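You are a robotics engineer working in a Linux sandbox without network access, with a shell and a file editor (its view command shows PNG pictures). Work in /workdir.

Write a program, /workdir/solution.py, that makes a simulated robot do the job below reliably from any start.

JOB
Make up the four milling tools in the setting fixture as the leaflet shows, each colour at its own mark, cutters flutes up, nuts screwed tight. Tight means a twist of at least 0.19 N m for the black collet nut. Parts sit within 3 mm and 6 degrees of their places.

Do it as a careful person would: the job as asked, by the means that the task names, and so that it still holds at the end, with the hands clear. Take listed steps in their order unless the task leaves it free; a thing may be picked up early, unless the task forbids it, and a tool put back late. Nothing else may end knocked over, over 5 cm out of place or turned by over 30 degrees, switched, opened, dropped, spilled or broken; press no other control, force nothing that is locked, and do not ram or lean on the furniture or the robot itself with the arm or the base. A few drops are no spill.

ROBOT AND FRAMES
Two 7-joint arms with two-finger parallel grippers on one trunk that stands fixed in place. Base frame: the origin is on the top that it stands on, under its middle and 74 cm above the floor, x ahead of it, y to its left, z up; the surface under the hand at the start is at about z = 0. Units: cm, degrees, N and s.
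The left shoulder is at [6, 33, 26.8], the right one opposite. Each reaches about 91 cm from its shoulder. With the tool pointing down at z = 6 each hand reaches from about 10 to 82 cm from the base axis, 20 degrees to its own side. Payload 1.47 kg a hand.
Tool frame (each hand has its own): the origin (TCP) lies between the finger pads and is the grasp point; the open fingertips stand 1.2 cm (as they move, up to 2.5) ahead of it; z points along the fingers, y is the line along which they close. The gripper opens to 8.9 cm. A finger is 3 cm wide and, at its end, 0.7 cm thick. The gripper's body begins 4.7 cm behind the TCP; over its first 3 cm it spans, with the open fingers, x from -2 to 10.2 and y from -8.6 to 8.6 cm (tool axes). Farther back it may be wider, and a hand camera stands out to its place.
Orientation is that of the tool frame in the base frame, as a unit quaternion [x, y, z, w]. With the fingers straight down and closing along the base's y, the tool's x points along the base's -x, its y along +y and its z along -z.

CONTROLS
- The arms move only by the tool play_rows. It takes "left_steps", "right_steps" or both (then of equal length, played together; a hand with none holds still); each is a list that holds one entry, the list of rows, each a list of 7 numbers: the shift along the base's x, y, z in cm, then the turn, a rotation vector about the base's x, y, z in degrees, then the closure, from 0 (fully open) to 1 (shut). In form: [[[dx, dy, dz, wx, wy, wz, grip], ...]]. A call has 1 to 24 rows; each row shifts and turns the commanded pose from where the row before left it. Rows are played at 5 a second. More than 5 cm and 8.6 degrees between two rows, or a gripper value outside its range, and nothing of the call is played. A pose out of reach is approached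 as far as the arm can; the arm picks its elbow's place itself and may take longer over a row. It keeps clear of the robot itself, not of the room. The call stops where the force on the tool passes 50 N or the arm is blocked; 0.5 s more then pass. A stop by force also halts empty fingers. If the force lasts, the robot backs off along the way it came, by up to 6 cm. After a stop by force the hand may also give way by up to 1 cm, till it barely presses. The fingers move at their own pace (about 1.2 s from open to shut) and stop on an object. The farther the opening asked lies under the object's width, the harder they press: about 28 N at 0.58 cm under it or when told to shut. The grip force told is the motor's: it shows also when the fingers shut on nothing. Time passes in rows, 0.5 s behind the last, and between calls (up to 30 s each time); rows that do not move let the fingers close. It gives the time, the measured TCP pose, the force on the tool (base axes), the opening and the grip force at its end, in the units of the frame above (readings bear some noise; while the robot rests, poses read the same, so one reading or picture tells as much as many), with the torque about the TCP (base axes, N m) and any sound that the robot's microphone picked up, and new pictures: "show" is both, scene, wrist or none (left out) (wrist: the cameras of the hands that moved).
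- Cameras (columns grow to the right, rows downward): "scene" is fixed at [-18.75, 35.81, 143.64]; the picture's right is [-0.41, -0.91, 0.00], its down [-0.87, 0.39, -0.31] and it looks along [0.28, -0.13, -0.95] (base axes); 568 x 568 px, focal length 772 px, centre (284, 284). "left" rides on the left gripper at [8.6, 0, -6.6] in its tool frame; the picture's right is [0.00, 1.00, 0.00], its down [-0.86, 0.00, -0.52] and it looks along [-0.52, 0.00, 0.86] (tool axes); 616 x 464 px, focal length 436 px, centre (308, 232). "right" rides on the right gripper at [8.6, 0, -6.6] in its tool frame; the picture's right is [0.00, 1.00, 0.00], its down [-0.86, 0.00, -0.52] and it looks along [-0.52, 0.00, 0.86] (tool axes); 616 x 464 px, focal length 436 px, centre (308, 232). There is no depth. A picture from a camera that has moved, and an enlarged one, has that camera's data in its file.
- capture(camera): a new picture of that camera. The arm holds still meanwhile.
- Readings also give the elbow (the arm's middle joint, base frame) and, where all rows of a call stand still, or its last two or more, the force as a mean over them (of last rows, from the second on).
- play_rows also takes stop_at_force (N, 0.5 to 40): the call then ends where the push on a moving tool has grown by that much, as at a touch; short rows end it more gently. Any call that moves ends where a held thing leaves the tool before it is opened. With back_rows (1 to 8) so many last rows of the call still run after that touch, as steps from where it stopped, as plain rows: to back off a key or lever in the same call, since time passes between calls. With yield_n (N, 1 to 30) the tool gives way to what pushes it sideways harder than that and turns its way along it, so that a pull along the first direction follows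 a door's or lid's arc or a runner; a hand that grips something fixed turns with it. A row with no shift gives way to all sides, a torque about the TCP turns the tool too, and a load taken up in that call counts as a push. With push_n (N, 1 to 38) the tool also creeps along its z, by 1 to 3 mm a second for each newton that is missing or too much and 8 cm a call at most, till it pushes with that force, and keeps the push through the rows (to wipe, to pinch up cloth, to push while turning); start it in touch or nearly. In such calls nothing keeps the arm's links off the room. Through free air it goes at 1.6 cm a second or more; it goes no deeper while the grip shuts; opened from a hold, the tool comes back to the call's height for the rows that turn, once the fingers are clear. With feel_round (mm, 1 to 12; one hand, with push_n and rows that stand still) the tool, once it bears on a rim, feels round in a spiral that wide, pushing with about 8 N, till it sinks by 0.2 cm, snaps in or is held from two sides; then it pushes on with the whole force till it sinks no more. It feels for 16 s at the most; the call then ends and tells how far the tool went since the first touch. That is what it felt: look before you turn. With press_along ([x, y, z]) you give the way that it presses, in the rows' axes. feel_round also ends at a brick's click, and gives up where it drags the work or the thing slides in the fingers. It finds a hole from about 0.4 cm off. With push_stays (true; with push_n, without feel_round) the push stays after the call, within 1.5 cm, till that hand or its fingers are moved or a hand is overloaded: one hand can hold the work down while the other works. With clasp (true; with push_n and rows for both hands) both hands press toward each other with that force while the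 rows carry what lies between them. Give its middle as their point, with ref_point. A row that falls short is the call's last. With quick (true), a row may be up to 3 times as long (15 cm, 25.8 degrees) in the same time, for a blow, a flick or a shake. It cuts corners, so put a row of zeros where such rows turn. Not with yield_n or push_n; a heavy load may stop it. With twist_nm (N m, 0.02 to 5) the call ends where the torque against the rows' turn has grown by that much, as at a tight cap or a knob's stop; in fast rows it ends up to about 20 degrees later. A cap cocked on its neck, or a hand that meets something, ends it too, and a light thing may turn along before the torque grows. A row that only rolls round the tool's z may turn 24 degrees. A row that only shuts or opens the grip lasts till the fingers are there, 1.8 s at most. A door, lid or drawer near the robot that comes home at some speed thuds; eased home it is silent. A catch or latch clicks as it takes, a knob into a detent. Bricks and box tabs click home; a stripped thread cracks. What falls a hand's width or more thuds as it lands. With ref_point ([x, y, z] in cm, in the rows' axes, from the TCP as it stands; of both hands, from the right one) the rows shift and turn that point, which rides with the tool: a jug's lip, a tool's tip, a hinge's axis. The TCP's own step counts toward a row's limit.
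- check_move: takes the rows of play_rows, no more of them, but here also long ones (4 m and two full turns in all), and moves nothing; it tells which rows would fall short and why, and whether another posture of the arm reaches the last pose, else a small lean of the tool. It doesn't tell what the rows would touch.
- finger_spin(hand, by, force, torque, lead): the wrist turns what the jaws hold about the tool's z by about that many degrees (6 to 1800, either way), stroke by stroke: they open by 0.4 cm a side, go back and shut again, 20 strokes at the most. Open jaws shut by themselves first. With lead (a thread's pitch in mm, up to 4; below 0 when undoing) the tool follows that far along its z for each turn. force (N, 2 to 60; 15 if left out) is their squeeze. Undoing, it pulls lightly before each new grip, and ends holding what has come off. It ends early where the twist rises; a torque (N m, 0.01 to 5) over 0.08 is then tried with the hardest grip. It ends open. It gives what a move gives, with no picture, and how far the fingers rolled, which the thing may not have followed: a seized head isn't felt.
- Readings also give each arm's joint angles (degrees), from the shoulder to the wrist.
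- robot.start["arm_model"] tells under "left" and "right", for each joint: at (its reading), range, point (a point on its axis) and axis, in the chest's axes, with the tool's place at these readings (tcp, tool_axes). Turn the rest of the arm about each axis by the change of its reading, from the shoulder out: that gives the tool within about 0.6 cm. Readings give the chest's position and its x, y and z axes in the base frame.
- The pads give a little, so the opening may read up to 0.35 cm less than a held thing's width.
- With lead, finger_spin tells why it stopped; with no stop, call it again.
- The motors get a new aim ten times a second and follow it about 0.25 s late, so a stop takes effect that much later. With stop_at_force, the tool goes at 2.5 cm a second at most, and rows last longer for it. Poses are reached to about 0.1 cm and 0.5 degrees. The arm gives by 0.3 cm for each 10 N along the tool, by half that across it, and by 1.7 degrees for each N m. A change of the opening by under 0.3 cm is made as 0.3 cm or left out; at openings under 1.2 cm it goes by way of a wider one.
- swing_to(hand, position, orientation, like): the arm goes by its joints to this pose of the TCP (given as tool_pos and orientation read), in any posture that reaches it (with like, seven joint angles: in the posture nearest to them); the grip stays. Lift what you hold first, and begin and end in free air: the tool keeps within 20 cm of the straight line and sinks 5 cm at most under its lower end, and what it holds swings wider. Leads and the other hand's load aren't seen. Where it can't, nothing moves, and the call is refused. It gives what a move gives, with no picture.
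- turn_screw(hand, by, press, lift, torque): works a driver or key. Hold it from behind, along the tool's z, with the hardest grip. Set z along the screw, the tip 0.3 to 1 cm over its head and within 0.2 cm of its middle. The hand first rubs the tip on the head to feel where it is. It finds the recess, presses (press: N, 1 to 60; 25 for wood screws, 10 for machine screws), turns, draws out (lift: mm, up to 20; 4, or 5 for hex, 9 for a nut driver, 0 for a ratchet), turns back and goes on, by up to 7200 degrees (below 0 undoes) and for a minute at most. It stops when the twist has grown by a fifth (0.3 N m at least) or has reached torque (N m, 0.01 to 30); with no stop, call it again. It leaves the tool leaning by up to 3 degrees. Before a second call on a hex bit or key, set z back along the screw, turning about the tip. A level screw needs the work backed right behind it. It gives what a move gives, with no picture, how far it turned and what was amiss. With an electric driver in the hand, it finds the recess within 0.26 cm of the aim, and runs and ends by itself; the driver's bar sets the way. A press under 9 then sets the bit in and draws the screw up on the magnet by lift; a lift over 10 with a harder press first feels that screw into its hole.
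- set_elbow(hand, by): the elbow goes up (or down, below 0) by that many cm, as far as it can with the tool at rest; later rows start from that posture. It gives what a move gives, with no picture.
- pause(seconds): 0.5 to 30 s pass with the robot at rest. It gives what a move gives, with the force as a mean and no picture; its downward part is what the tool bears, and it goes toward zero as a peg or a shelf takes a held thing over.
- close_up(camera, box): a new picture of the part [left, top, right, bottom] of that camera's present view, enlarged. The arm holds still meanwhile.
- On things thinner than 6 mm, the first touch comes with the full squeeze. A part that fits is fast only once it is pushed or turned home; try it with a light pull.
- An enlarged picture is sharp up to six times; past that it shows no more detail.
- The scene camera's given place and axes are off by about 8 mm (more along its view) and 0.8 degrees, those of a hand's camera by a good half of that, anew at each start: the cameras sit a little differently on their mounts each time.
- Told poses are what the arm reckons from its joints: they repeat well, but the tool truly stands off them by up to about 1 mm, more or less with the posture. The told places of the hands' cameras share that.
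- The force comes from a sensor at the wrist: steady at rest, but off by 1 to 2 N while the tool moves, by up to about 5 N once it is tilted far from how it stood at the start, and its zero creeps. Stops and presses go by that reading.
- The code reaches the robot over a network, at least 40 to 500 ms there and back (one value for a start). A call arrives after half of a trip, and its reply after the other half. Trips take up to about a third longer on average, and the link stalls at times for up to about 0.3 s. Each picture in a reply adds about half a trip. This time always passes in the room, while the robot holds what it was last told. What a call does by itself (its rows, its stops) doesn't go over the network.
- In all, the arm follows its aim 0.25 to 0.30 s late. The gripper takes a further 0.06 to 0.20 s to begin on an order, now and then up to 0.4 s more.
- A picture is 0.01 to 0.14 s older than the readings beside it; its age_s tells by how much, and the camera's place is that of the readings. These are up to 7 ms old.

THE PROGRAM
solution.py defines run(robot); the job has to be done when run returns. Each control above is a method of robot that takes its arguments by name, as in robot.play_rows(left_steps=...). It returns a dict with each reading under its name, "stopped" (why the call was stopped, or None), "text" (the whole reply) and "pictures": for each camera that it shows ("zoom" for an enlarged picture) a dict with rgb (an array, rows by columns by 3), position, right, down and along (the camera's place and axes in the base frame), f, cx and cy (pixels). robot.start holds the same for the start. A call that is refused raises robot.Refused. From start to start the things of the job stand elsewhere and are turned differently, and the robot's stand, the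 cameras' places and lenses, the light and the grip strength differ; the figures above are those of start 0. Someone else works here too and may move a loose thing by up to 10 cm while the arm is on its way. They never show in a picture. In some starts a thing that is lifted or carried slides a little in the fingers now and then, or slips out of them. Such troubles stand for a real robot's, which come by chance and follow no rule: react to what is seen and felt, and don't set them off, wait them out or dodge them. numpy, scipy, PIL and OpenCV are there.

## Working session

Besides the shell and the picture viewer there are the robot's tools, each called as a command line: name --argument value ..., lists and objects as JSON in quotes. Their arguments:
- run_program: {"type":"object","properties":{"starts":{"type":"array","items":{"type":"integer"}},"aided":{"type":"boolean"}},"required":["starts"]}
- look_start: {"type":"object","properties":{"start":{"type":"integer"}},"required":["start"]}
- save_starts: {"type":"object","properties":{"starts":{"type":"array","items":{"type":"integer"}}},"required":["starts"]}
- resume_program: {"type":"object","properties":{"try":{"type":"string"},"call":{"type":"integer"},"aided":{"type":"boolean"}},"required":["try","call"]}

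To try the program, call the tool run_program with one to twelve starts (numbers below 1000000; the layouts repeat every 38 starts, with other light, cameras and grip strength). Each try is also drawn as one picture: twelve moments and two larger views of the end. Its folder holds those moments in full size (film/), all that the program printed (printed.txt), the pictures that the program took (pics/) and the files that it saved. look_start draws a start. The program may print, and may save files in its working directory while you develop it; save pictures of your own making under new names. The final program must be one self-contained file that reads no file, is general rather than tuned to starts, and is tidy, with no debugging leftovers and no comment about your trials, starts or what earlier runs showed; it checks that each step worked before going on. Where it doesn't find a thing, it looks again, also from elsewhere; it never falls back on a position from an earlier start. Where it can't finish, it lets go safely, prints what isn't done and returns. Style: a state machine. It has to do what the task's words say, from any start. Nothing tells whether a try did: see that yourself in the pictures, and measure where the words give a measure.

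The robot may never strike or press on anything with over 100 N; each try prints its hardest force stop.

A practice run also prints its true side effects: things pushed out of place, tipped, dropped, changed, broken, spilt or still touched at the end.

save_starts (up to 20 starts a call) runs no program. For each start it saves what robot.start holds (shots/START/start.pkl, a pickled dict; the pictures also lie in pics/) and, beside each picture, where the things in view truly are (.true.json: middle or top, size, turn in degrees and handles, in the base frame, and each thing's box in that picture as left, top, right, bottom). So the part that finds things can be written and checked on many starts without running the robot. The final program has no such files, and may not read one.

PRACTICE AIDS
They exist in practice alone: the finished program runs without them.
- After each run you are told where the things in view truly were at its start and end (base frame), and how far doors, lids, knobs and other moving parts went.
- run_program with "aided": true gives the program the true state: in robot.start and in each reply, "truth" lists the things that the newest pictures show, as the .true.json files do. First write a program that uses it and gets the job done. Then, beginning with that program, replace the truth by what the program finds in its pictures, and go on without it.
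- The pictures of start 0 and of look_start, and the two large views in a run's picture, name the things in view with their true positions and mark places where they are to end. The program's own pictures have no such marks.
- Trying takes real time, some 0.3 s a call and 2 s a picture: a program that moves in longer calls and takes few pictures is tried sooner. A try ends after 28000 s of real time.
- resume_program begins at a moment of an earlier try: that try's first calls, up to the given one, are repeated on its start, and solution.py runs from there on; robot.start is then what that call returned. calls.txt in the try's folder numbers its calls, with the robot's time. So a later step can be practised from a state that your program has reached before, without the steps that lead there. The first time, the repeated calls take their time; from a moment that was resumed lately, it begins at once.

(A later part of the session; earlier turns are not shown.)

```bash
cd /workdir && ls -la . src tmp && cat src/10_head.py src/20_parts.py
```

```text
.:
total 44
drwxr-xr-x  8 agent agent  4096 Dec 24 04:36 .
drwxr-xr-x 22 root  root   4096 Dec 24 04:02 ..
drwxr-xr-x  2 agent agent  4096 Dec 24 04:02 pics
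drwxr-xr-x 13 agent agent  4096 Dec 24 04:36 runs
drwxr-xr-x 42 agent agent  4096 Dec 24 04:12 shots
-rw-r--r--  1 agent agent 11923 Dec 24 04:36 solution.py
drwxr-xr-x  2 agent agent  4096 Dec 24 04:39 src
drwxr-xr-x  3 agent agent  4096 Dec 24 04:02 start0
drwxr-xr-x  2 agent agent  4096 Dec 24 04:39 tmp

src:
total 44
drwxr-xr-x 2 agent agent  4096 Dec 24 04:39 .
drwxr-xr-x 8 agent agent  4096 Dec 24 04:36 ..
-rw-r--r-- 1 agent agent  3857 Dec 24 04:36 10_head.py
-rw-r--r-- 1 agent agent  5809 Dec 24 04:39 20_parts.py
-rw-r--r-- 1 agent agent 15347 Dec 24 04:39 30_vision.py
-rw-r--r-- 1 agent agent  7464 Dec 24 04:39 40_bench.py

tmp:
total 1152
drwxr-xr-x 2 agent agent   4096 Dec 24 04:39 .
drwxr-xr-x 8 agent agent   4096 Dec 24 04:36 ..
-rw-r--r-- 1 agent agent   2044 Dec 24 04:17 ba0.py
-rw-r--r-- 1 agent agent    328 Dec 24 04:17 cal0.npy
-rw-r--r-- 1 agent agent   2170 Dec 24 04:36 dev.py
-rw-r--r-- 1 agent agent   5500 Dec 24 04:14 labels.pkl
-rw-r--r-- 1 agent agent     76 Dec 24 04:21 last.sh
-rw-r--r-- 1 agent agent    893 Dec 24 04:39 lib.py
-rw-r--r-- 1 agent agent   5127 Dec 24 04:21 lib0.py
-rw-r--r-- 1 agent agent 598045 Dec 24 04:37 m.jpg
-rw-r--r-- 1 agent agent 502391 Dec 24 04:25 m2.jpg
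-rw-r--r-- 1 agent agent    609 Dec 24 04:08 montage.py
-rw-r--r-- 1 agent agent   1324 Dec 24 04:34 prof.py
-rw-r--r-- 1 agent agent    532 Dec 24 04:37 rl.py
-rw-r--r-- 1 agent agent    347 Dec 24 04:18 show.py
-rw-r--r-- 1 agent agent   1549 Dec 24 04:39 t1.py
-rw-r--r-- 1 agent agent    937 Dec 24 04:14 u.py
-rw-r--r-- 1 agent agent   1675 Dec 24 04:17 v0.py
"""Makes up four milling tools in the setting fixture, in the leaflet's order:
holders, collets, cutters, nuts.

Every part is a body of revolution that is found by fitting its outline to the
pictures of the hand cameras; those are first calibrated on the fixture.
Units are cm, degrees, N and N m; poses are in the base frame unless noted.
"""
from dataclasses import dataclass, replace
from enum import Enum, auto
from functools import cached_property
from itertools import combinations, product

import cv2
import numpy as np
from scipy.optimize import least_squares
from scipy.spatial.transform import Rotation

UP = np.array([0.0, 0.0, 1.0])


class Trouble(Exception):
    """A step did not work as it should."""


class PartLost(Trouble):
    """The part is not where it was believed to be."""


# ---------------------------------------------------------------- geometry

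def wrap(angle, period=360.0):
    return (angle + period / 2) % period - period / 2


def unit(v):
    return v / np.maximum(np.linalg.norm(v, axis=-1, keepdims=True), 1e-9)


def heading(v):
    return np.degrees(np.arctan2(v[1], v[0]))


def direction(angle):
    a = np.radians(angle)
    return np.stack([np.cos(a), np.sin(a), np.zeros_like(a)], axis=-1)


def angle_between(a, b):
    return np.degrees(np.arctan2(np.linalg.norm(np.cross(a, b)), a @ b))


def flat_distance(a, b):
    return np.hypot(a[0] - b[0], a[1] - b[1])


def turn(vector):
    """The matrix of a rotation vector."""
    return cv2.Rodrigues(np.radians(np.asarray(vector, float)))[0]


def turn_vector(matrix):
    return Rotation.from_matrix(matrix).as_rotvec(degrees=True)


def turn_onto(a, b):
    """The least rotation that takes direction a to direction b."""
    return turn(unit(np.cross(a, b)) * angle_between(a, b))


def tool_axes(yaw, pitch=0.0):
    """Fingers down with the camera's side toward yaw; pitch swings the fingertips to that side."""
    return turn([0, 0, yaw]) @ np.diag([1.0, -1.0, -1.0]) @ turn([0, pitch, 0])


def yaw_and_pitch(axes):
    yaw = heading(axes[:, 1]) + 90
    fingers = tool_axes(yaw).T @ axes[:, 2]
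    return wrap(yaw), np.degrees(np.arctan2(fingers[0], fingers[2]))


def box_points(xs, ys, zs, spacing=np.inf):
    """A grid of points that fills a box; by default only its corners."""
    ticks = [np.linspace(a, b, 2 + int(abs(b - a) / spacing)) for a, b in (xs, ys, zs)]
    return np.array(list(product(*ticks)))


# ---------------------------------------------------------------- the hand

FULL_OPENING = 8.9
CAMERA_PLACE = np.array([8.63, 0.0, -6.63])
CAMERA_AXES = turn([0, -31.15, 0]) @ turn([0, 0, 90])
WRIST_BACK, WRIST_ASIDE = 24.7, 7.6
WRIST_NEAREST, WRIST_FARTHEST = 15.5, 63.3


def fingertip_lead(opening):
    """How far the fingertips stand ahead of the TCP."""
    return np.interp(opening, [0, 2.5, 4.2, 6.0, 7.5, FULL_OPENING], [2.5, 2.5, 2.4, 2.15, 1.75, 1.2])


def finger_boxes(opening):
    """Pad, finger and links of both fingers as (x, y, z) ranges in the tool frame."""
    half, tip = opening / 2, fingertip_lead(opening)
    return [((-1.5, 1.5), (side * half, side * (half + thick)), (top, tip - short))
            for side in (-1, 1) for thick, short, top in ((0.7, 0.0, -3.0), (1.4, 1.2, -3.0), (2.8, 3.6, -4.7))]


def hand_points(opening):
    """Points that outline fingers, gripper body, camera and wrist, in the tool frame."""
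    knuckle = min(8.6, opening / 2 + 5.2)
    boxes = [box_points(*box, spacing=2.0) for box in finger_boxes(opening)]
    boxes += [box_points((-2, 2), (-knuckle, knuckle), (-7.7, -4.7), 3.1),
              box_points((3, 10.2), (-2.3, 2.3), (-7.7, -4.7), 3.1),
              box_points((7, 11.8), (-2.3, 2.3), (-10, -7.7)),
              box_points((-3.8, 3.8), (-5.2, 5.2), (-14, -8), 5.0),
              box_points((-4, 4), (-4, 4), (-28, -19), 7.0)]
    return np.vstack(boxes)


# ---------------------------------------------------------------- the parts

COLOURS = ("red", "yellow", "green", "blue")
KINDS = ("holder", "collet", "cutter", "nut")
SHANK = {"red": 0.6, "yellow": 0.8, "green": 1.0, "blue": 1.2}
FLANGE_TOP, FLANGE_RADIUS, SLOT_WIDTH = 8.6, 2.5, 1.55


@dataclass(frozen=True)
class Shape:
    """A body of revolution. Heights count from its foot."""
    profile: tuple      # (height, radius) from the foot to the top
    painted: tuple      # the heights between which it bears its colour
    bore: float         # radius of the opening in its top
    width: float        # where it is gripped
    grip: float         # height of the TCP when it is gripped from above
    stored: float       # z of the foot in its stand or block
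    seated: float       # z of the foot in the finished tool

    @property
    def length(self):
        return self.profile[-1][0]

    @property
    def radius(self):
        return max(r for _, r in self.profile)

    def radius_at(self, height):
        heights, radii = np.array(self.profile).T
        return np.interp(height, heights + np.arange(len(heights)) * 1e-5, radii, left=0, right=0)


def shape_of(kind, colour):
    if kind == "holder":
        profile = ((0, 0.4), (0.25, 0.62), (0.75, 0.62), (1.0, 0.45), (1.8, 0.45), (1.8, 0.8), (2.15, 0.8),
                   (2.15, 0.9), (7.0, 1.58), (7.0, 2.5), (7.45, 2.5), (7.8, 2.15), (8.15, 2.5), (8.6, 2.5),
                   (8.6, 1.8), (10.3, 1.8), (10.5, 1.6), (11.9, 1.6), (12.0, 1.5))
        return Shape(profile, (8.6, 10.5), 1.35, 3.6, 11.4, 0.8, 0.8)
    if kind == "collet":
        profile = ((0, 0.85), (2.3, 1.25), (3.25, 1.25), (3.4, 1.06))
        return Shape(profile, (2.3, 3.4), SHANK[colour] / 2 + 0.14, 2.5, 4.75, 0.6, 10.6)
    if kind == "cutter":
        profile = tuple((height, SHANK[colour] / 2) for height in (0, 4.0, 5.3, 8.0))
        return Shape(profile, (4.0, 5.3), 0.0, SHANK[colour], 8.0, 0.8, 10.6)
    return Shape(((0, 2.1), (2.3, 2.1), (2.6, 1.8)), (0, 2.6), 0.95, 4.2, 3.0, 0.0, 11.7)


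@dataclass(frozen=True, eq=False)
class Part:
    """A part at a pose. slot points along the drive slots of a holder."""
    kind: str
    colour: str
    foot: np.ndarray
    axis: np.ndarray
    slot: np.ndarray = None

    def __str__(self):
        return f"{self.colour} {self.kind}"

    @cached_property
    def shape(self):
        return shape_of(self.kind, self.colour)

    @property
    def middle(self):
        """The middle of the painted stretch."""
        return self.at(np.mean(self.shape.painted))

    @property
    def tilt(self):
        return angle_between(self.axis, UP)

    def at(self, height):
        return self.foot + np.multiply.outer(height, self.axis)

    def moved(self, shift=0.0, rotation=np.eye(3), pivot=np.zeros(3)):
        slot = None if self.slot is None else rotation @ self.slot
        return replace(self, foot=rotation @ (self.foot - pivot) + pivot + shift, axis=rotation @ self.axis, slot=slot)

    def across(self, toward):
        """Two axes square to its own, the first on the side of the given point."""
        second = unit(np.cross(self.axis, toward - self.foot + 1e-6))
        return np.cross(second, self.axis), second

    def rings(self, profile, count):
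        first, second = self.across(self.foot + [0.6, 0.7, 0.3])
        spokes = direction(np.arange(count) * 360 / count)[:, :2] @ np.array([first, second])
        return np.array([self.at(height) + radius * spokes for height, radius in profile])

    def surface(self):
        return self.rings(self.shape.profile, 6).reshape(-1, 3)

    def hides(self, points, eye):
        """For each point, whether this part stands between it and the eye."""
        steps = np.geomspace(0.06, 12, 48)
        way = points[:, None] + unit(eye - points)[:, None] * steps[:, None] - self.foot
        height = way @ self.axis
        radius = np.sqrt(np.maximum((way ** 2).sum(-1) - height ** 2, 0))
        inner = np.minimum(self.shape.radius_at(height - 0.01), self.shape.radius_at(height + 0.01))
        return (radius < inner - 0.012).any(axis=1)

    def outline(self, eye):
        """Points and tangents of the rims and flanks that the eye sees."""
        shape = self.shape
        first, second = self.across(eye)
        away, above = (eye - self.foot) @ first, (eye - self.foot) @ self.axis
        points, tangents = [], []
        for height, radius in shape.profile + ((shape.length, shape.bore),):
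            if radius > 0:
                spokes = direction(np.linspace(0, 360, 20 + int(radius * 20), endpoint=False))[:, :2]
                points.append(self.at(height) + radius * spokes @ np.array([first, second]))
                tangents.append(spokes @ np.array([second, -first]))
        for (h0, r0), (h1, r1) in zip(shape.profile, shape.profile[1:]):
            slope = (r1 - r0) / max(h1 - h0, 1e-6)
            cosine = (r0 + slope * (above - h0)) / max(away, 1e-6)
            if h1 - h0 > 0.6 and abs(cosine) < 0.95:
                heights = np.arange(h0 + 0.15, h1 - 0.1, 0.15)
                for side in (-1, 1):
                    spoke = cosine * first + side * np.sqrt(1 - cosine ** 2) * second
                    points.append(self.at(heights) + np.outer(r0 + slope * (heights - h0), spoke))
                    tangents.append(np.tile(self.axis + slope * spoke, (len(heights), 1)))
        points, tangents = np.vstack(points), np.vstack(tangents)
        seen = ~self.hides(points, eye)
        if self.kind == "cutter":
            seen &= (points - self.foot) @ self.axis < shape.painted[1] + 0.01      # the flutes are not round
        return points[seen], tangents[seen]


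def upright(kind, colour, place, z):
    return Part(kind, colour, np.array([place[0], place[1], z], float), UP)
```

```bash
cd /workdir && cat src/30_vision.py src/40_bench.py
```

```text
# ---------------------------------------------------------------- pictures

PAINTS = {"red": (0, 13, 0.5), "yellow": (50, 12, 0.68), "green": (125, 45, 0.27), "blue": (222, 25, 0.33)}


class Camera:
    """What is learnt about a hand camera: its offset on the mount and its colour cast."""

    def __init__(self):
        self.mount = np.zeros(6)
        self.gains = np.ones(3, np.float32)


class View:
    """A picture of a hand camera together with the pose of that hand."""

    def __init__(self, picture, camera, tcp, opening):
        self.rgb, self.camera, self.tcp, self.opening = picture["rgb"], camera, tcp, opening
        self.focal, self.centre = picture["f"], np.array([picture["cx"], picture["cy"]])
        told = np.column_stack([picture[key] for key in ("right", "down", "along")])
        self.tool = Rotation.from_matrix(told).as_matrix() @ CAMERA_AXES.T
        self.size = np.array(self.rgb.shape[1::-1])
        self.refresh()

    def refresh(self):
        """Takes over the camera's present calibration."""
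        self.remount(self.camera.mount)
        self._masks = {}

    def remount(self, mount):
        self.eye = self.tcp + self.tool @ (CAMERA_PLACE + mount[:3])
        self.axes = self.tool @ turn(mount[3:]) @ CAMERA_AXES

    def project(self, points):
        local = (points - self.eye) @ self.axes
        return self.centre + self.focal * local[..., :2] / np.maximum(local[..., 2:], 0.5)

    def ray(self, pixel):
        return self.axes @ np.append((pixel - self.centre) / self.focal, 1.0)

    def on_level(self, pixel, z):
        ray = self.ray(pixel)
        return self.eye + ray * (z - self.eye[2]) / min(ray[2], -0.05)

    def scale_at(self, point):
        """Pixels to the cm."""
        return self.focal / max((point - self.eye) @ self.axes[:, 2], 0.5)

    def blank(self):
        return np.zeros(self.rgb.shape[:2], np.uint8)

    def fill(self, canvas, points, value):
        """Draws the convex hull of points in space."""
        pixels = np.clip(self.project(points.reshape(-1, 3)) - 0.5, -2000, 2000)
        cv2.fillConvexPoly(canvas, cv2.convexHull(np.round(pixels * 16).astype(np.int32)), value, shift=4)

    def smooth(self):
        return cv2.GaussianBlur(self.rgb.astype(np.float32) * self.camera.gains, (0, 0), 0.8)

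    def mask(self, name):
        """Where the picture shows a paint, 'black', 'pale' or 'brown', or is 'free' of the fingers."""
        if not self._masks:
            hue, saturation, value = cv2.split(cv2.cvtColor(self.smooth() / 255, cv2.COLOR_RGB2HSV))
            fingers = self.blank()
            for box in finger_boxes(self.opening):
                self.fill(fingers, self.tcp + box_points(*box) @ self.tool.T, 1)
            free = cv2.dilate(fingers, np.ones((7, 7))) == 0
            masks = {colour: (abs(wrap(hue - middle)) < spread) & (saturation > least) & (value * saturation > 0.04)
                     for colour, (middle, spread, least) in PAINTS.items()}
            brown = (abs(hue - 28) < 14) & (saturation > 0.3) & ~masks["yellow"]
            light = np.median(value[brown & free] if (brown & free).mean() > 0.05 else value[free])
            masks["black"] = (value < 0.4 * light) | ((value < 0.8 * light) & (saturation < 0.24))
            masks["pale"] = (value > light) & (saturation < 0.27)
            masks.update(brown=brown, free=free)
            self._masks = {key: (mask & free).astype(np.uint8) for key, mask in masks.items()}
        return self._masks[name]

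    def read(self, name, points):
        """The named mask at points in space; 0 outside the picture."""
        return pick(self.mask(name), self.project(points))

    def blobs(self, name, least=6, bridge=3):
        """Centre and area of each patch of the named mask."""
        mask = cv2.morphologyEx(self.mask(name), cv2.MORPH_CLOSE, np.ones((bridge, bridge)))
        _, _, stats, centres = cv2.connectedComponentsWithStats(mask)
        return [(centre + 0.5, area) for centre, area in zip(centres[1:], stats[1:, 4]) if area >= least]


def pick(image, pixels):
    column, row = np.floor(pixels[..., 0]).astype(int), np.floor(pixels[..., 1]).astype(int)
    inside = (column >= 0) & (column < image.shape[1]) & (row >= 0) & (row < image.shape[0])
    return image[row * inside, column * inside] * inside.astype(float)


def sample(image, pixels):
    maps = np.clip(pixels - 0.5, -9, 9999).astype(np.float32)
    return cv2.remap(image, maps[..., 0], maps[..., 1], cv2.INTER_CUBIC, borderMode=cv2.BORDER_REPLICATE)


class Edges:
    """The edges that a view shows near the points of a model.

    drawn is the model's paint as the view should show it and seen is the paint that it does show.
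    Where the model's paint ends, only an edge at which the seen paint ends likewise is taken.
    """

    def __init__(self, view, points, tangents, drawn, seen, reach):
        pixels = view.project(points)
        normals = unit(view.project(points + 0.01 * tangents) - pixels)[:, ::-1] * [1, -1]
        offsets = np.arange(-reach - 3, reach + 3.01, 0.5)
        lines = pixels[:, None] + offsets[:, None] * normals[:, None]
        colour, paint = sample(view.smooth(), lines), pick(seen, lines)
        slope = np.linalg.norm(colour[:, 7:-5] - colour[:, 5:-7], axis=2)
        side = pick(drawn, pixels + 1.6 * normals) - pick(drawn, pixels - 1.6 * normals)
        rise = (paint[:, 12:] + paint[:, 9:-3] - paint[:, 3:-9] - paint[:, :-12]) / 2
        agrees = np.where(side[:, None] == 0, 1.0, rise * side[:, None]) >= 0.5
        peak = (slope[:, 1:-1] >= slope[:, :-2]) & (slope[:, 1:-1] > slope[:, 2:]) & (slope[:, 1:-1] > 4)
        merit = slope[:, 1:-1] * peak * agrees[:, 1:-1] * np.exp(-(offsets[7:-7] / reach) ** 2)
        best, each = merit.argmax(axis=1) + 1, np.arange(len(points))
        before, top, after = (slope[each, best + step] for step in (-1, 0, 1))
        found = offsets[6:-6][best] + 0.25 * (before - after) / np.minimum(before - 2 * top + after, -1e-6)
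        in_sight = pick(view.mask("free"), pixels) > 0
        used = in_sight & (merit.max(axis=1) > 0) & ((side != 0) | (reach <= 3))
        self.view, self.expected, self.expected_paint = view, in_sight.sum(), (in_sight & (side != 0)).sum()
        self.points, self.normals, self.of_paint = points[used], normals[used], side[used] != 0
        self.pixels = (pixels + found[:, None] * normals)[used]

    def misses(self, points):
        """How many pixels the given places of the model's points lie off their edges."""
        return ((self.view.project(points) - self.pixels) * self.normals).sum(axis=1)


def solve(misses, start, spread, tolerance):
    """Robust least squares in pixels; each unknown is drawn toward 0 by its spread."""
    def residuals(x):
        miss = misses(x)
        return np.concatenate([np.sign(miss) * tolerance * np.sqrt(np.log1p((miss / tolerance) ** 2)), x / spread])
    return least_squares(residuals, start, x_scale=spread, max_nfev=12).x


def climb(score, start, steps, halvings):
    """Pattern search for the highest score."""
    best, steps = np.array(start, float), np.diag(np.array(steps, float))
    top = score(best)
    for _ in range(halvings):
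        for _ in range(12):
            trials = [best + sign * step for step in steps for sign in (-1, 1)]
            scores = [score(trial) for trial in trials]
            if max(scores) <= top:
                break
            best, top = trials[int(np.argmax(scores))], max(scores)
        steps = steps / 2
    return best, top


# ---------------------------------------------------------------- finding parts

def draw_paint(view, part, others=()):
    """The part's paint as the view should show it. The others may stand in front of it."""
    canvas, pieces = view.blank(), []
    for body in (part, *others):
        shape = body.shape
        rings = body.rings(shape.profile + ((shape.length, shape.bore),), 28)
        eye_height = (view.eye - body.foot) @ body.axis
        for i, ((h0, _), (h1, _)) in enumerate(zip(shape.profile, shape.profile[1:])):
            if h1 > h0:
                painted = body is part and shape.painted[0] <= h0 and h1 <= shape.painted[1]
                pieces.append((np.linalg.norm(body.at(np.clip(eye_height, h0, h1)) - view.eye), rings[i:i + 2], painted))
        if eye_height > shape.length and body.kind == "collet":
            pieces.append((np.linalg.norm(body.at(shape.length) - view.eye) - 0.01, rings[-1], False))
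    for _, points, painted in sorted(pieces, key=lambda piece: -piece[0]):
        view.fill(canvas, points, int(painted))
    return canvas


def overlap(view, part, reach, others=()):
    """The best agreement (0 to 1) of drawn and seen paint within reach cm, and the part shifted there.

    The agreement is None where the view does not show enough of that place.
    """
    scale = view.scale_at(part.middle)
    slack = int(min(reach * scale, 220)) + 1
    pixel = view.project(part.middle)
    if scale > 120 or (pixel < -slack).any() or (pixel > view.size + slack).any():
        return None, part
    drawn = draw_paint(view, part, others)
    area = int(drawn.sum())
    if area < 12:
        return None, part
    rim = int(0.35 * scale) + 2
    left, top, width, height = cv2.boundingRect(drawn)

    def cut(image, margin):
        padded = cv2.copyMakeBorder(image, *[margin] * 4, cv2.BORDER_CONSTANT)
        return padded[top:top + height + 2 * margin, left:left + width + 2 * margin].astype(np.float32)

    template = cut(drawn, rim)
    surround = cv2.dilate(template, cv2.getStructuringElement(cv2.MORPH_ELLIPSE, (2 * rim + 1,) * 2))
    seen, free = cut(view.mask(part.colour), rim + slack), cut(view.mask("free"), rim + slack)
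    both, shown, near = (cv2.matchTemplate(image, kernel, cv2.TM_CCORR)
                         for image, kernel in ((seen, template), (free, template), (seen, surround)))
    enough = shown > 0.7 * area
    if not enough.any():
        return None, part
    agreement = enough * both / np.maximum((shown + area) / 2 + near - both, 1)
    row, column = np.unravel_index(agreement.argmax(), agreement.shape)
    place = view.on_level(pixel + [column - slack, row - slack], part.middle[2])
    return float(agreement[row, column]), part.moved(place - part.middle)


def part_edges(view, part, reach, others=()):
    points, tangents = part.outline(view.eye)
    seen = np.ones(len(points), bool)
    for other in others:
        seen &= ~other.hides(points, view.eye)
    seen[0] = True
    return Edges(view, points[seen], tangents[seen], draw_paint(view, part), view.mask(part.colour), reach)


def fit_part(views, part, spread, basis=np.eye(3), others=(), reaches=(6, 3, 2, 1.5)):
    """Lays the part's outline on the edges in the views.

    spread tells how far it may shift along and turn about the axes of basis.
    Gives the fitted part and the share of its painted outline that lies on edges.
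    """
    def motion(x):
        return basis @ x[:3], turn(basis @ x[3:]), part.middle

    def carry(points, x):
        shift, rotation, pivot = motion(x)
        return (points - pivot) @ rotation.T + pivot + shift

    x = np.zeros(6)
    for reach in reaches:
        shift, rotation, pivot = motion(x)
        edges = [part_edges(view, part.moved(*motion(x)), reach, others) for view in views]
        homes = [(e.points - pivot - shift) @ rotation + pivot for e in edges]
        x = solve(lambda x: np.concatenate([e.misses(carry(home, x)) for e, home in zip(edges, homes)]),
                  x, np.array(spread, float), reach / 3)
    hits = sum((abs(e.misses(carry(home, x)))[e.of_paint] < 1.5).sum() for e, home in zip(edges, homes))
    return part.moved(*motion(x)), hits / max(sum(e.expected_paint for e in edges), 10)


def evidence(views, part, reach=0.5):
    """How strongly the views together speak for the part, and its mean place in those that show it."""
    results = [(agreement, moved) for agreement, moved in (overlap(view, part, reach) for view in views)
               if agreement is not None]
    good = [moved.foot for agreement, moved in results if agreement > 0.3]
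    if good:
        part = part.moved(np.median(good, axis=0) - part.foot)
    return sum(max(agreement - 0.25, -0.08) for agreement, _ in results), part


def seeds(view, kind, colour):
    """Pixels at which the view might show such a part."""
    if kind != "nut":
        return [centre for centre, area in view.blobs(colour) if area < 25000]
    depth = cv2.distanceTransform(cv2.morphologyEx(view.mask("black"), cv2.MORPH_CLOSE, np.ones((9, 9))), cv2.DIST_L2, 5)
    peaks = ((depth == cv2.dilate(depth, np.ones((25, 25)))) & (depth > 5)).astype(np.uint8)
    centres = cv2.connectedComponentsWithStats(peaks)[3][1:] + 0.5
    return [centre for centre in centres
            if 0.6 < pick(depth, centre) / view.scale_at(view.on_level(centre, 1.5)) < 3.2]


def find_stored(views, kind, colour, allowed):
    """Upright parts of that kind and colour at their storage height, as (evidence, part), the surest first."""
    shape, guesses, found = shape_of(kind, colour), [], []
    for view in views:
        for pixel in seeds(view, kind, colour):
            place = view.on_level(pixel, shape.stored + np.mean(shape.painted))
            if allowed(place):
                agreement, guess = overlap(view, upright(kind, colour, place, shape.stored), shape.radius)
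                if agreement is not None and agreement > (0.6 if kind == "nut" else 0.3):
                    guesses.append((agreement, guess))
    for _, guess in distinct(guesses, 0.5)[:14]:
        found.append(evidence(views, guess))
    return distinct(found, 3.0)


def distinct(scored, apart):
    """Of (score, part) pairs that stand close together, only the best."""
    kept = []
    for score, part in sorted(scored, key=lambda pair: -pair[0]):
        if all(flat_distance(part.middle, other.middle) > apart for _, other in kept):
            kept.append((score, part))
    return kept


def find_slot(views, holder):
    """The holder with the direction of its drive slots, from the notches' edges in its flange."""
    angles = np.arange(0.0, 360.0, 1.0)
    along, aside = direction(angles)[:, None], direction(angles + 90)[:, None]
    total, count = np.zeros(360), np.zeros(360)
    for view in views:
        image, step = view.smooth(), 1.3 / view.scale_at(holder.middle)
        weight = view.scale_at(holder.middle)
        for side in (-1, 1):
            wall = holder.at(FLANGE_TOP) + along * np.linspace(1.85, 2.3, 5)[:, None] + side * aside * SLOT_WIDTH / 2
            seen = ~holder.hides(wall.reshape(-1, 3) + 0.02 * UP, view.eye).reshape(360, -1) * view.read("free", wall)
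            notch, flange = (sample(image, view.project(wall + way * side * step * aside)) for way in (-1, 1))
            bluer = (flange[..., 2] - notch[..., 2]) / (flange[..., 2] + notch[..., 2] + 20)
            total += weight * (np.clip(bluer, -0.25, 0.25) * seen).sum(axis=1)
            count += weight * seen.sum(axis=1)
    total, count = total[:180] + total[180:], count[:180] + count[180:]
    score = total / np.maximum(count, 0.5 * count.max() + 1e-6)
    score = sum(np.roll(score, shift) * (3 - abs(shift)) / 9 for shift in range(-2, 3))
    return replace(holder, slot=direction(float(score.argmax()))), float(score.max())


# ---------------------------------------------------------------- fixture and leaflet

PLATE_TOP, STATION_PITCH, HOLE_RADIUS = 7.8, 9.0, 1.64
PLATE = ((-5.0, 4.0), (-18.5, 18.5))
MARK = ((-4.78, -3.02), (-2.98, 2.98))
SHEET_WIDTH, SHEET_RUN, SHEET_HEIGHT, LEAFLET_DEPTH = 42.0, 18.4, 26.3, 19.3


@dataclass(frozen=True, eq=False)
class Frame:
    """A place and a heading on the bench."""
    origin: np.ndarray
    yaw: float

    def to_base(self, points):
        return np.asarray(points, float) @ turn([0, 0, self.yaw]).T + self.origin

    def to_local(self, points):
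        return (np.asarray(points, float) - self.origin) @ turn([0, 0, self.yaw])

    def changed(self, x):
        return replace(self, origin=self.origin + x[:3], yaw=self.yaw + x[3])


def rectangle(xs, ys, z):
    """Points and tangents along the sides of a level rectangle."""
    sides = [([x, y, z], [0, 1, 0]) for x in xs for y in np.arange(ys[0] + 0.3, ys[1] - 0.2, 0.6)]
    sides += [([x, y, z], [1, 0, 0]) for y in ys for x in np.arange(xs[0] + 0.25, xs[1] - 0.2, 0.3)]
    return np.array(sides, float).transpose(1, 0, 2)


class Fixture(Frame):
    """Its origin is amid the four holes on the plate; y runs from blue to red, x away from the marks."""

    @staticmethod
    def offset(colour):
        return np.array([0.0, (1.5 - COLOURS.index(colour)) * STATION_PITCH, 0.0])

    @classmethod
    def mark_offset(cls, colour):
        return cls.offset(colour) + [np.mean(MARK[0]), 0, 0]

    def hole(self, colour):
        return self.to_base(self.offset(colour))

    def edges(self, view, reach, parts=()):
        """The edges of plate, holes and marks in a view, where no part hides them."""
        spokes = direction(np.concatenate([np.arange(-48, 49, 6.0), np.arange(132, 229, 6.0)]))
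        rims = [np.array([self.offset(c) + HOLE_RADIUS * spokes, np.cross(UP, spokes)]) for c in COLOURS]
        groups = {"pale": np.concatenate([rectangle(*PLATE, 0.0), *rims], axis=1)}
        for colour in COLOURS:
            groups[colour] = rectangle(*MARK, 0.04)
            groups[colour][0] += self.offset(colour)
        found = []
        for name, (points, tangents) in groups.items():
            points, drawn = self.to_base(points), view.blank()
            if name in COLOURS:
                view.fill(drawn, points, 1)
            seen = view.read("free", points) > 0
            for part in parts:
                seen &= ~part.hides(points, view.eye)
            if seen.any():
                tangents = tangents[seen] @ turn([0, 0, self.yaw]).T
                found.append(Edges(view, points[seen], tangents, drawn, view.mask(name), reach))
        return found


def find_marks(view):
    """The fixture and the pixels of its marks, if the view shows two or more of them whole."""
    marks = []
    for colour in COLOURS:
        mask = cv2.morphologyEx(view.mask(colour), cv2.MORPH_CLOSE, np.ones((7, 7)))
        for contour in cv2.findContours(mask, cv2.RETR_EXTERNAL, cv2.CHAIN_APPROX_SIMPLE)[0]:
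            if cv2.contourArea(contour) > 100:
                flat = np.array([view.on_level(p + 0.5, PLATE_TOP)[:2] for p in cv2.convexHull(contour)[:, 0]])
                centre, sides, _ = cv2.minAreaRect(flat.astype(np.float32))
                if abs(max(sides) - 5.9) < 0.55 and abs(min(sides) - 1.7) < 0.45:
                    marks.append((colour, np.append(centre, PLATE_TOP)))
    best = None, {}
    for (colour_a, a), (colour_b, b) in combinations(marks, 2):
        if colour_a != colour_b:
            yaw = heading(a - b) - 90
            fixture = Fixture(a - turn([0, 0, yaw]) @ Fixture.mark_offset(colour_a), yaw)
            fitting = {colour: view.project(place) for colour, place in marks
                       if flat_distance(place, fixture.to_base(Fixture.mark_offset(colour))) < 1.3}
            if len(fitting) > max(len(best[1]), 1):
                best = fixture, fitting
    return best


def calibrate(camera, views, fixture):
    """Fits the camera's mount and the fixture's pose to views of the empty fixture.

    Gives the fixture as this arm reckons it, and the share of its edges that fit.
    """
    spread = np.array([0.6, 0.6, 0.6, 0.7, 0.7, 0.7, 3.0, 3.0, 0.3, 5.0])
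    fixture = replace(fixture, origin=np.append(fixture.origin[:2], PLATE_TOP))

    def placed(x):
        for view in views:
            view.remount(x[:6])
        return fixture.changed(x[6:])

    def mark_misses(x):
        guess = placed(x)
        return np.ravel([view.project(guess.to_base(Fixture.mark_offset(colour))) - pixel
                         for view, colour, pixel in marks])

    def edge_misses(x):
        guess = placed(x)
        return np.concatenate([e.misses(guess.to_base(local)) for e, local in edges])

    marks = [(view, colour, pixel) for view in views for colour, pixel in find_marks(view)[1].items()]
    x = solve(mark_misses, np.zeros(10), spread, 12.0)
    for reach in (10, 6, 3, 3, 2, 1.5):
        guess = placed(x)
        edges = [(e, guess.to_local(e.points)) for view in views for e in guess.edges(view, reach)]
        x = solve(edge_misses, x, spread, reach / 3)
    share = (abs(edge_misses(x)) < 1.0).sum() / max(sum(e.expected for e, _ in edges), 200)
    camera.mount, fixture = x[:6], placed(x)
    camera.gains = plate_balance(views, fixture)
    for view in views:
        view.refresh()
    return fixture, share


def plate_balance(views, fixture):
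    """The colour gains that make the bare plate grey."""
    spots = fixture.to_base(box_points((2.2, 3.3), (-17, 17), (0, 0), 1.0))
    colours = np.vstack([sample(view.rgb, view.project(spots)[None])[0][view.read("free", spots) > 0] for view in views])
    colours = colours[(colours.max(axis=1) < 235) & (colours.min(axis=1) > 40)].astype(np.float32)
    if len(colours) < 20:
        return np.ones(3, np.float32)
    return np.clip(np.median(colours.mean(axis=1, keepdims=True) / colours, axis=0), 0.85, 1.15)


def find_leaflet(views, fixture):
    """The leaflet, which faces the fixture from behind: origin amid its front edge, x toward its back."""
    slope = unit(np.array([SHEET_RUN, 0, SHEET_HEIGHT]))
    half, length = SHEET_WIDTH / 2, np.hypot(SHEET_RUN, SHEET_HEIGHT)
    border = [(np.array([0, y, 0]), slope) for y in np.linspace(2 - half, half - 2, 16)]
    border += [(slope * up + [0, side * half, 0], np.array([0, -side, 0]))
               for side in (-1, 1) for up in np.linspace(2, length - 2, 9)]
    border, inward = np.array(border).transpose(1, 0, 2)

    def contrast(origins, yaw, gap):
        total = 0.0
        inner, outer = (origins[:, None] + Frame(np.zeros(3), yaw).to_base(border + way * gap * inward) for way in (1, -1))
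        for view in views:
            total += (view.read("pale", inner) * (view.read("free", outer) - view.read("pale", outer))
                      - 0.5 * view.read("brown", inner)).sum(axis=1)
        return total / len(border)

    places = fixture.to_base([(x, y, -PLATE_TOP) for x in np.arange(3, 36, 1.5) for y in np.arange(-24, 25, 2.0)])
    scores = {yaw: contrast(places, yaw, 1.6) for yaw in fixture.yaw + np.arange(-24, 25, 4.0)}
    yaw = max(scores, key=lambda key: scores[key].max())
    x = np.append(places[scores[yaw].argmax()][:2], yaw)
    for gap in (1.0, 0.4):
        x, score = climb(lambda x: contrast(np.array([[x[0], x[1], 0]]), x[2], gap)[0], x, (gap, gap, 2 * gap), 2)
    return Frame(np.array([x[0], x[1], 0.0]), x[2]), score
```

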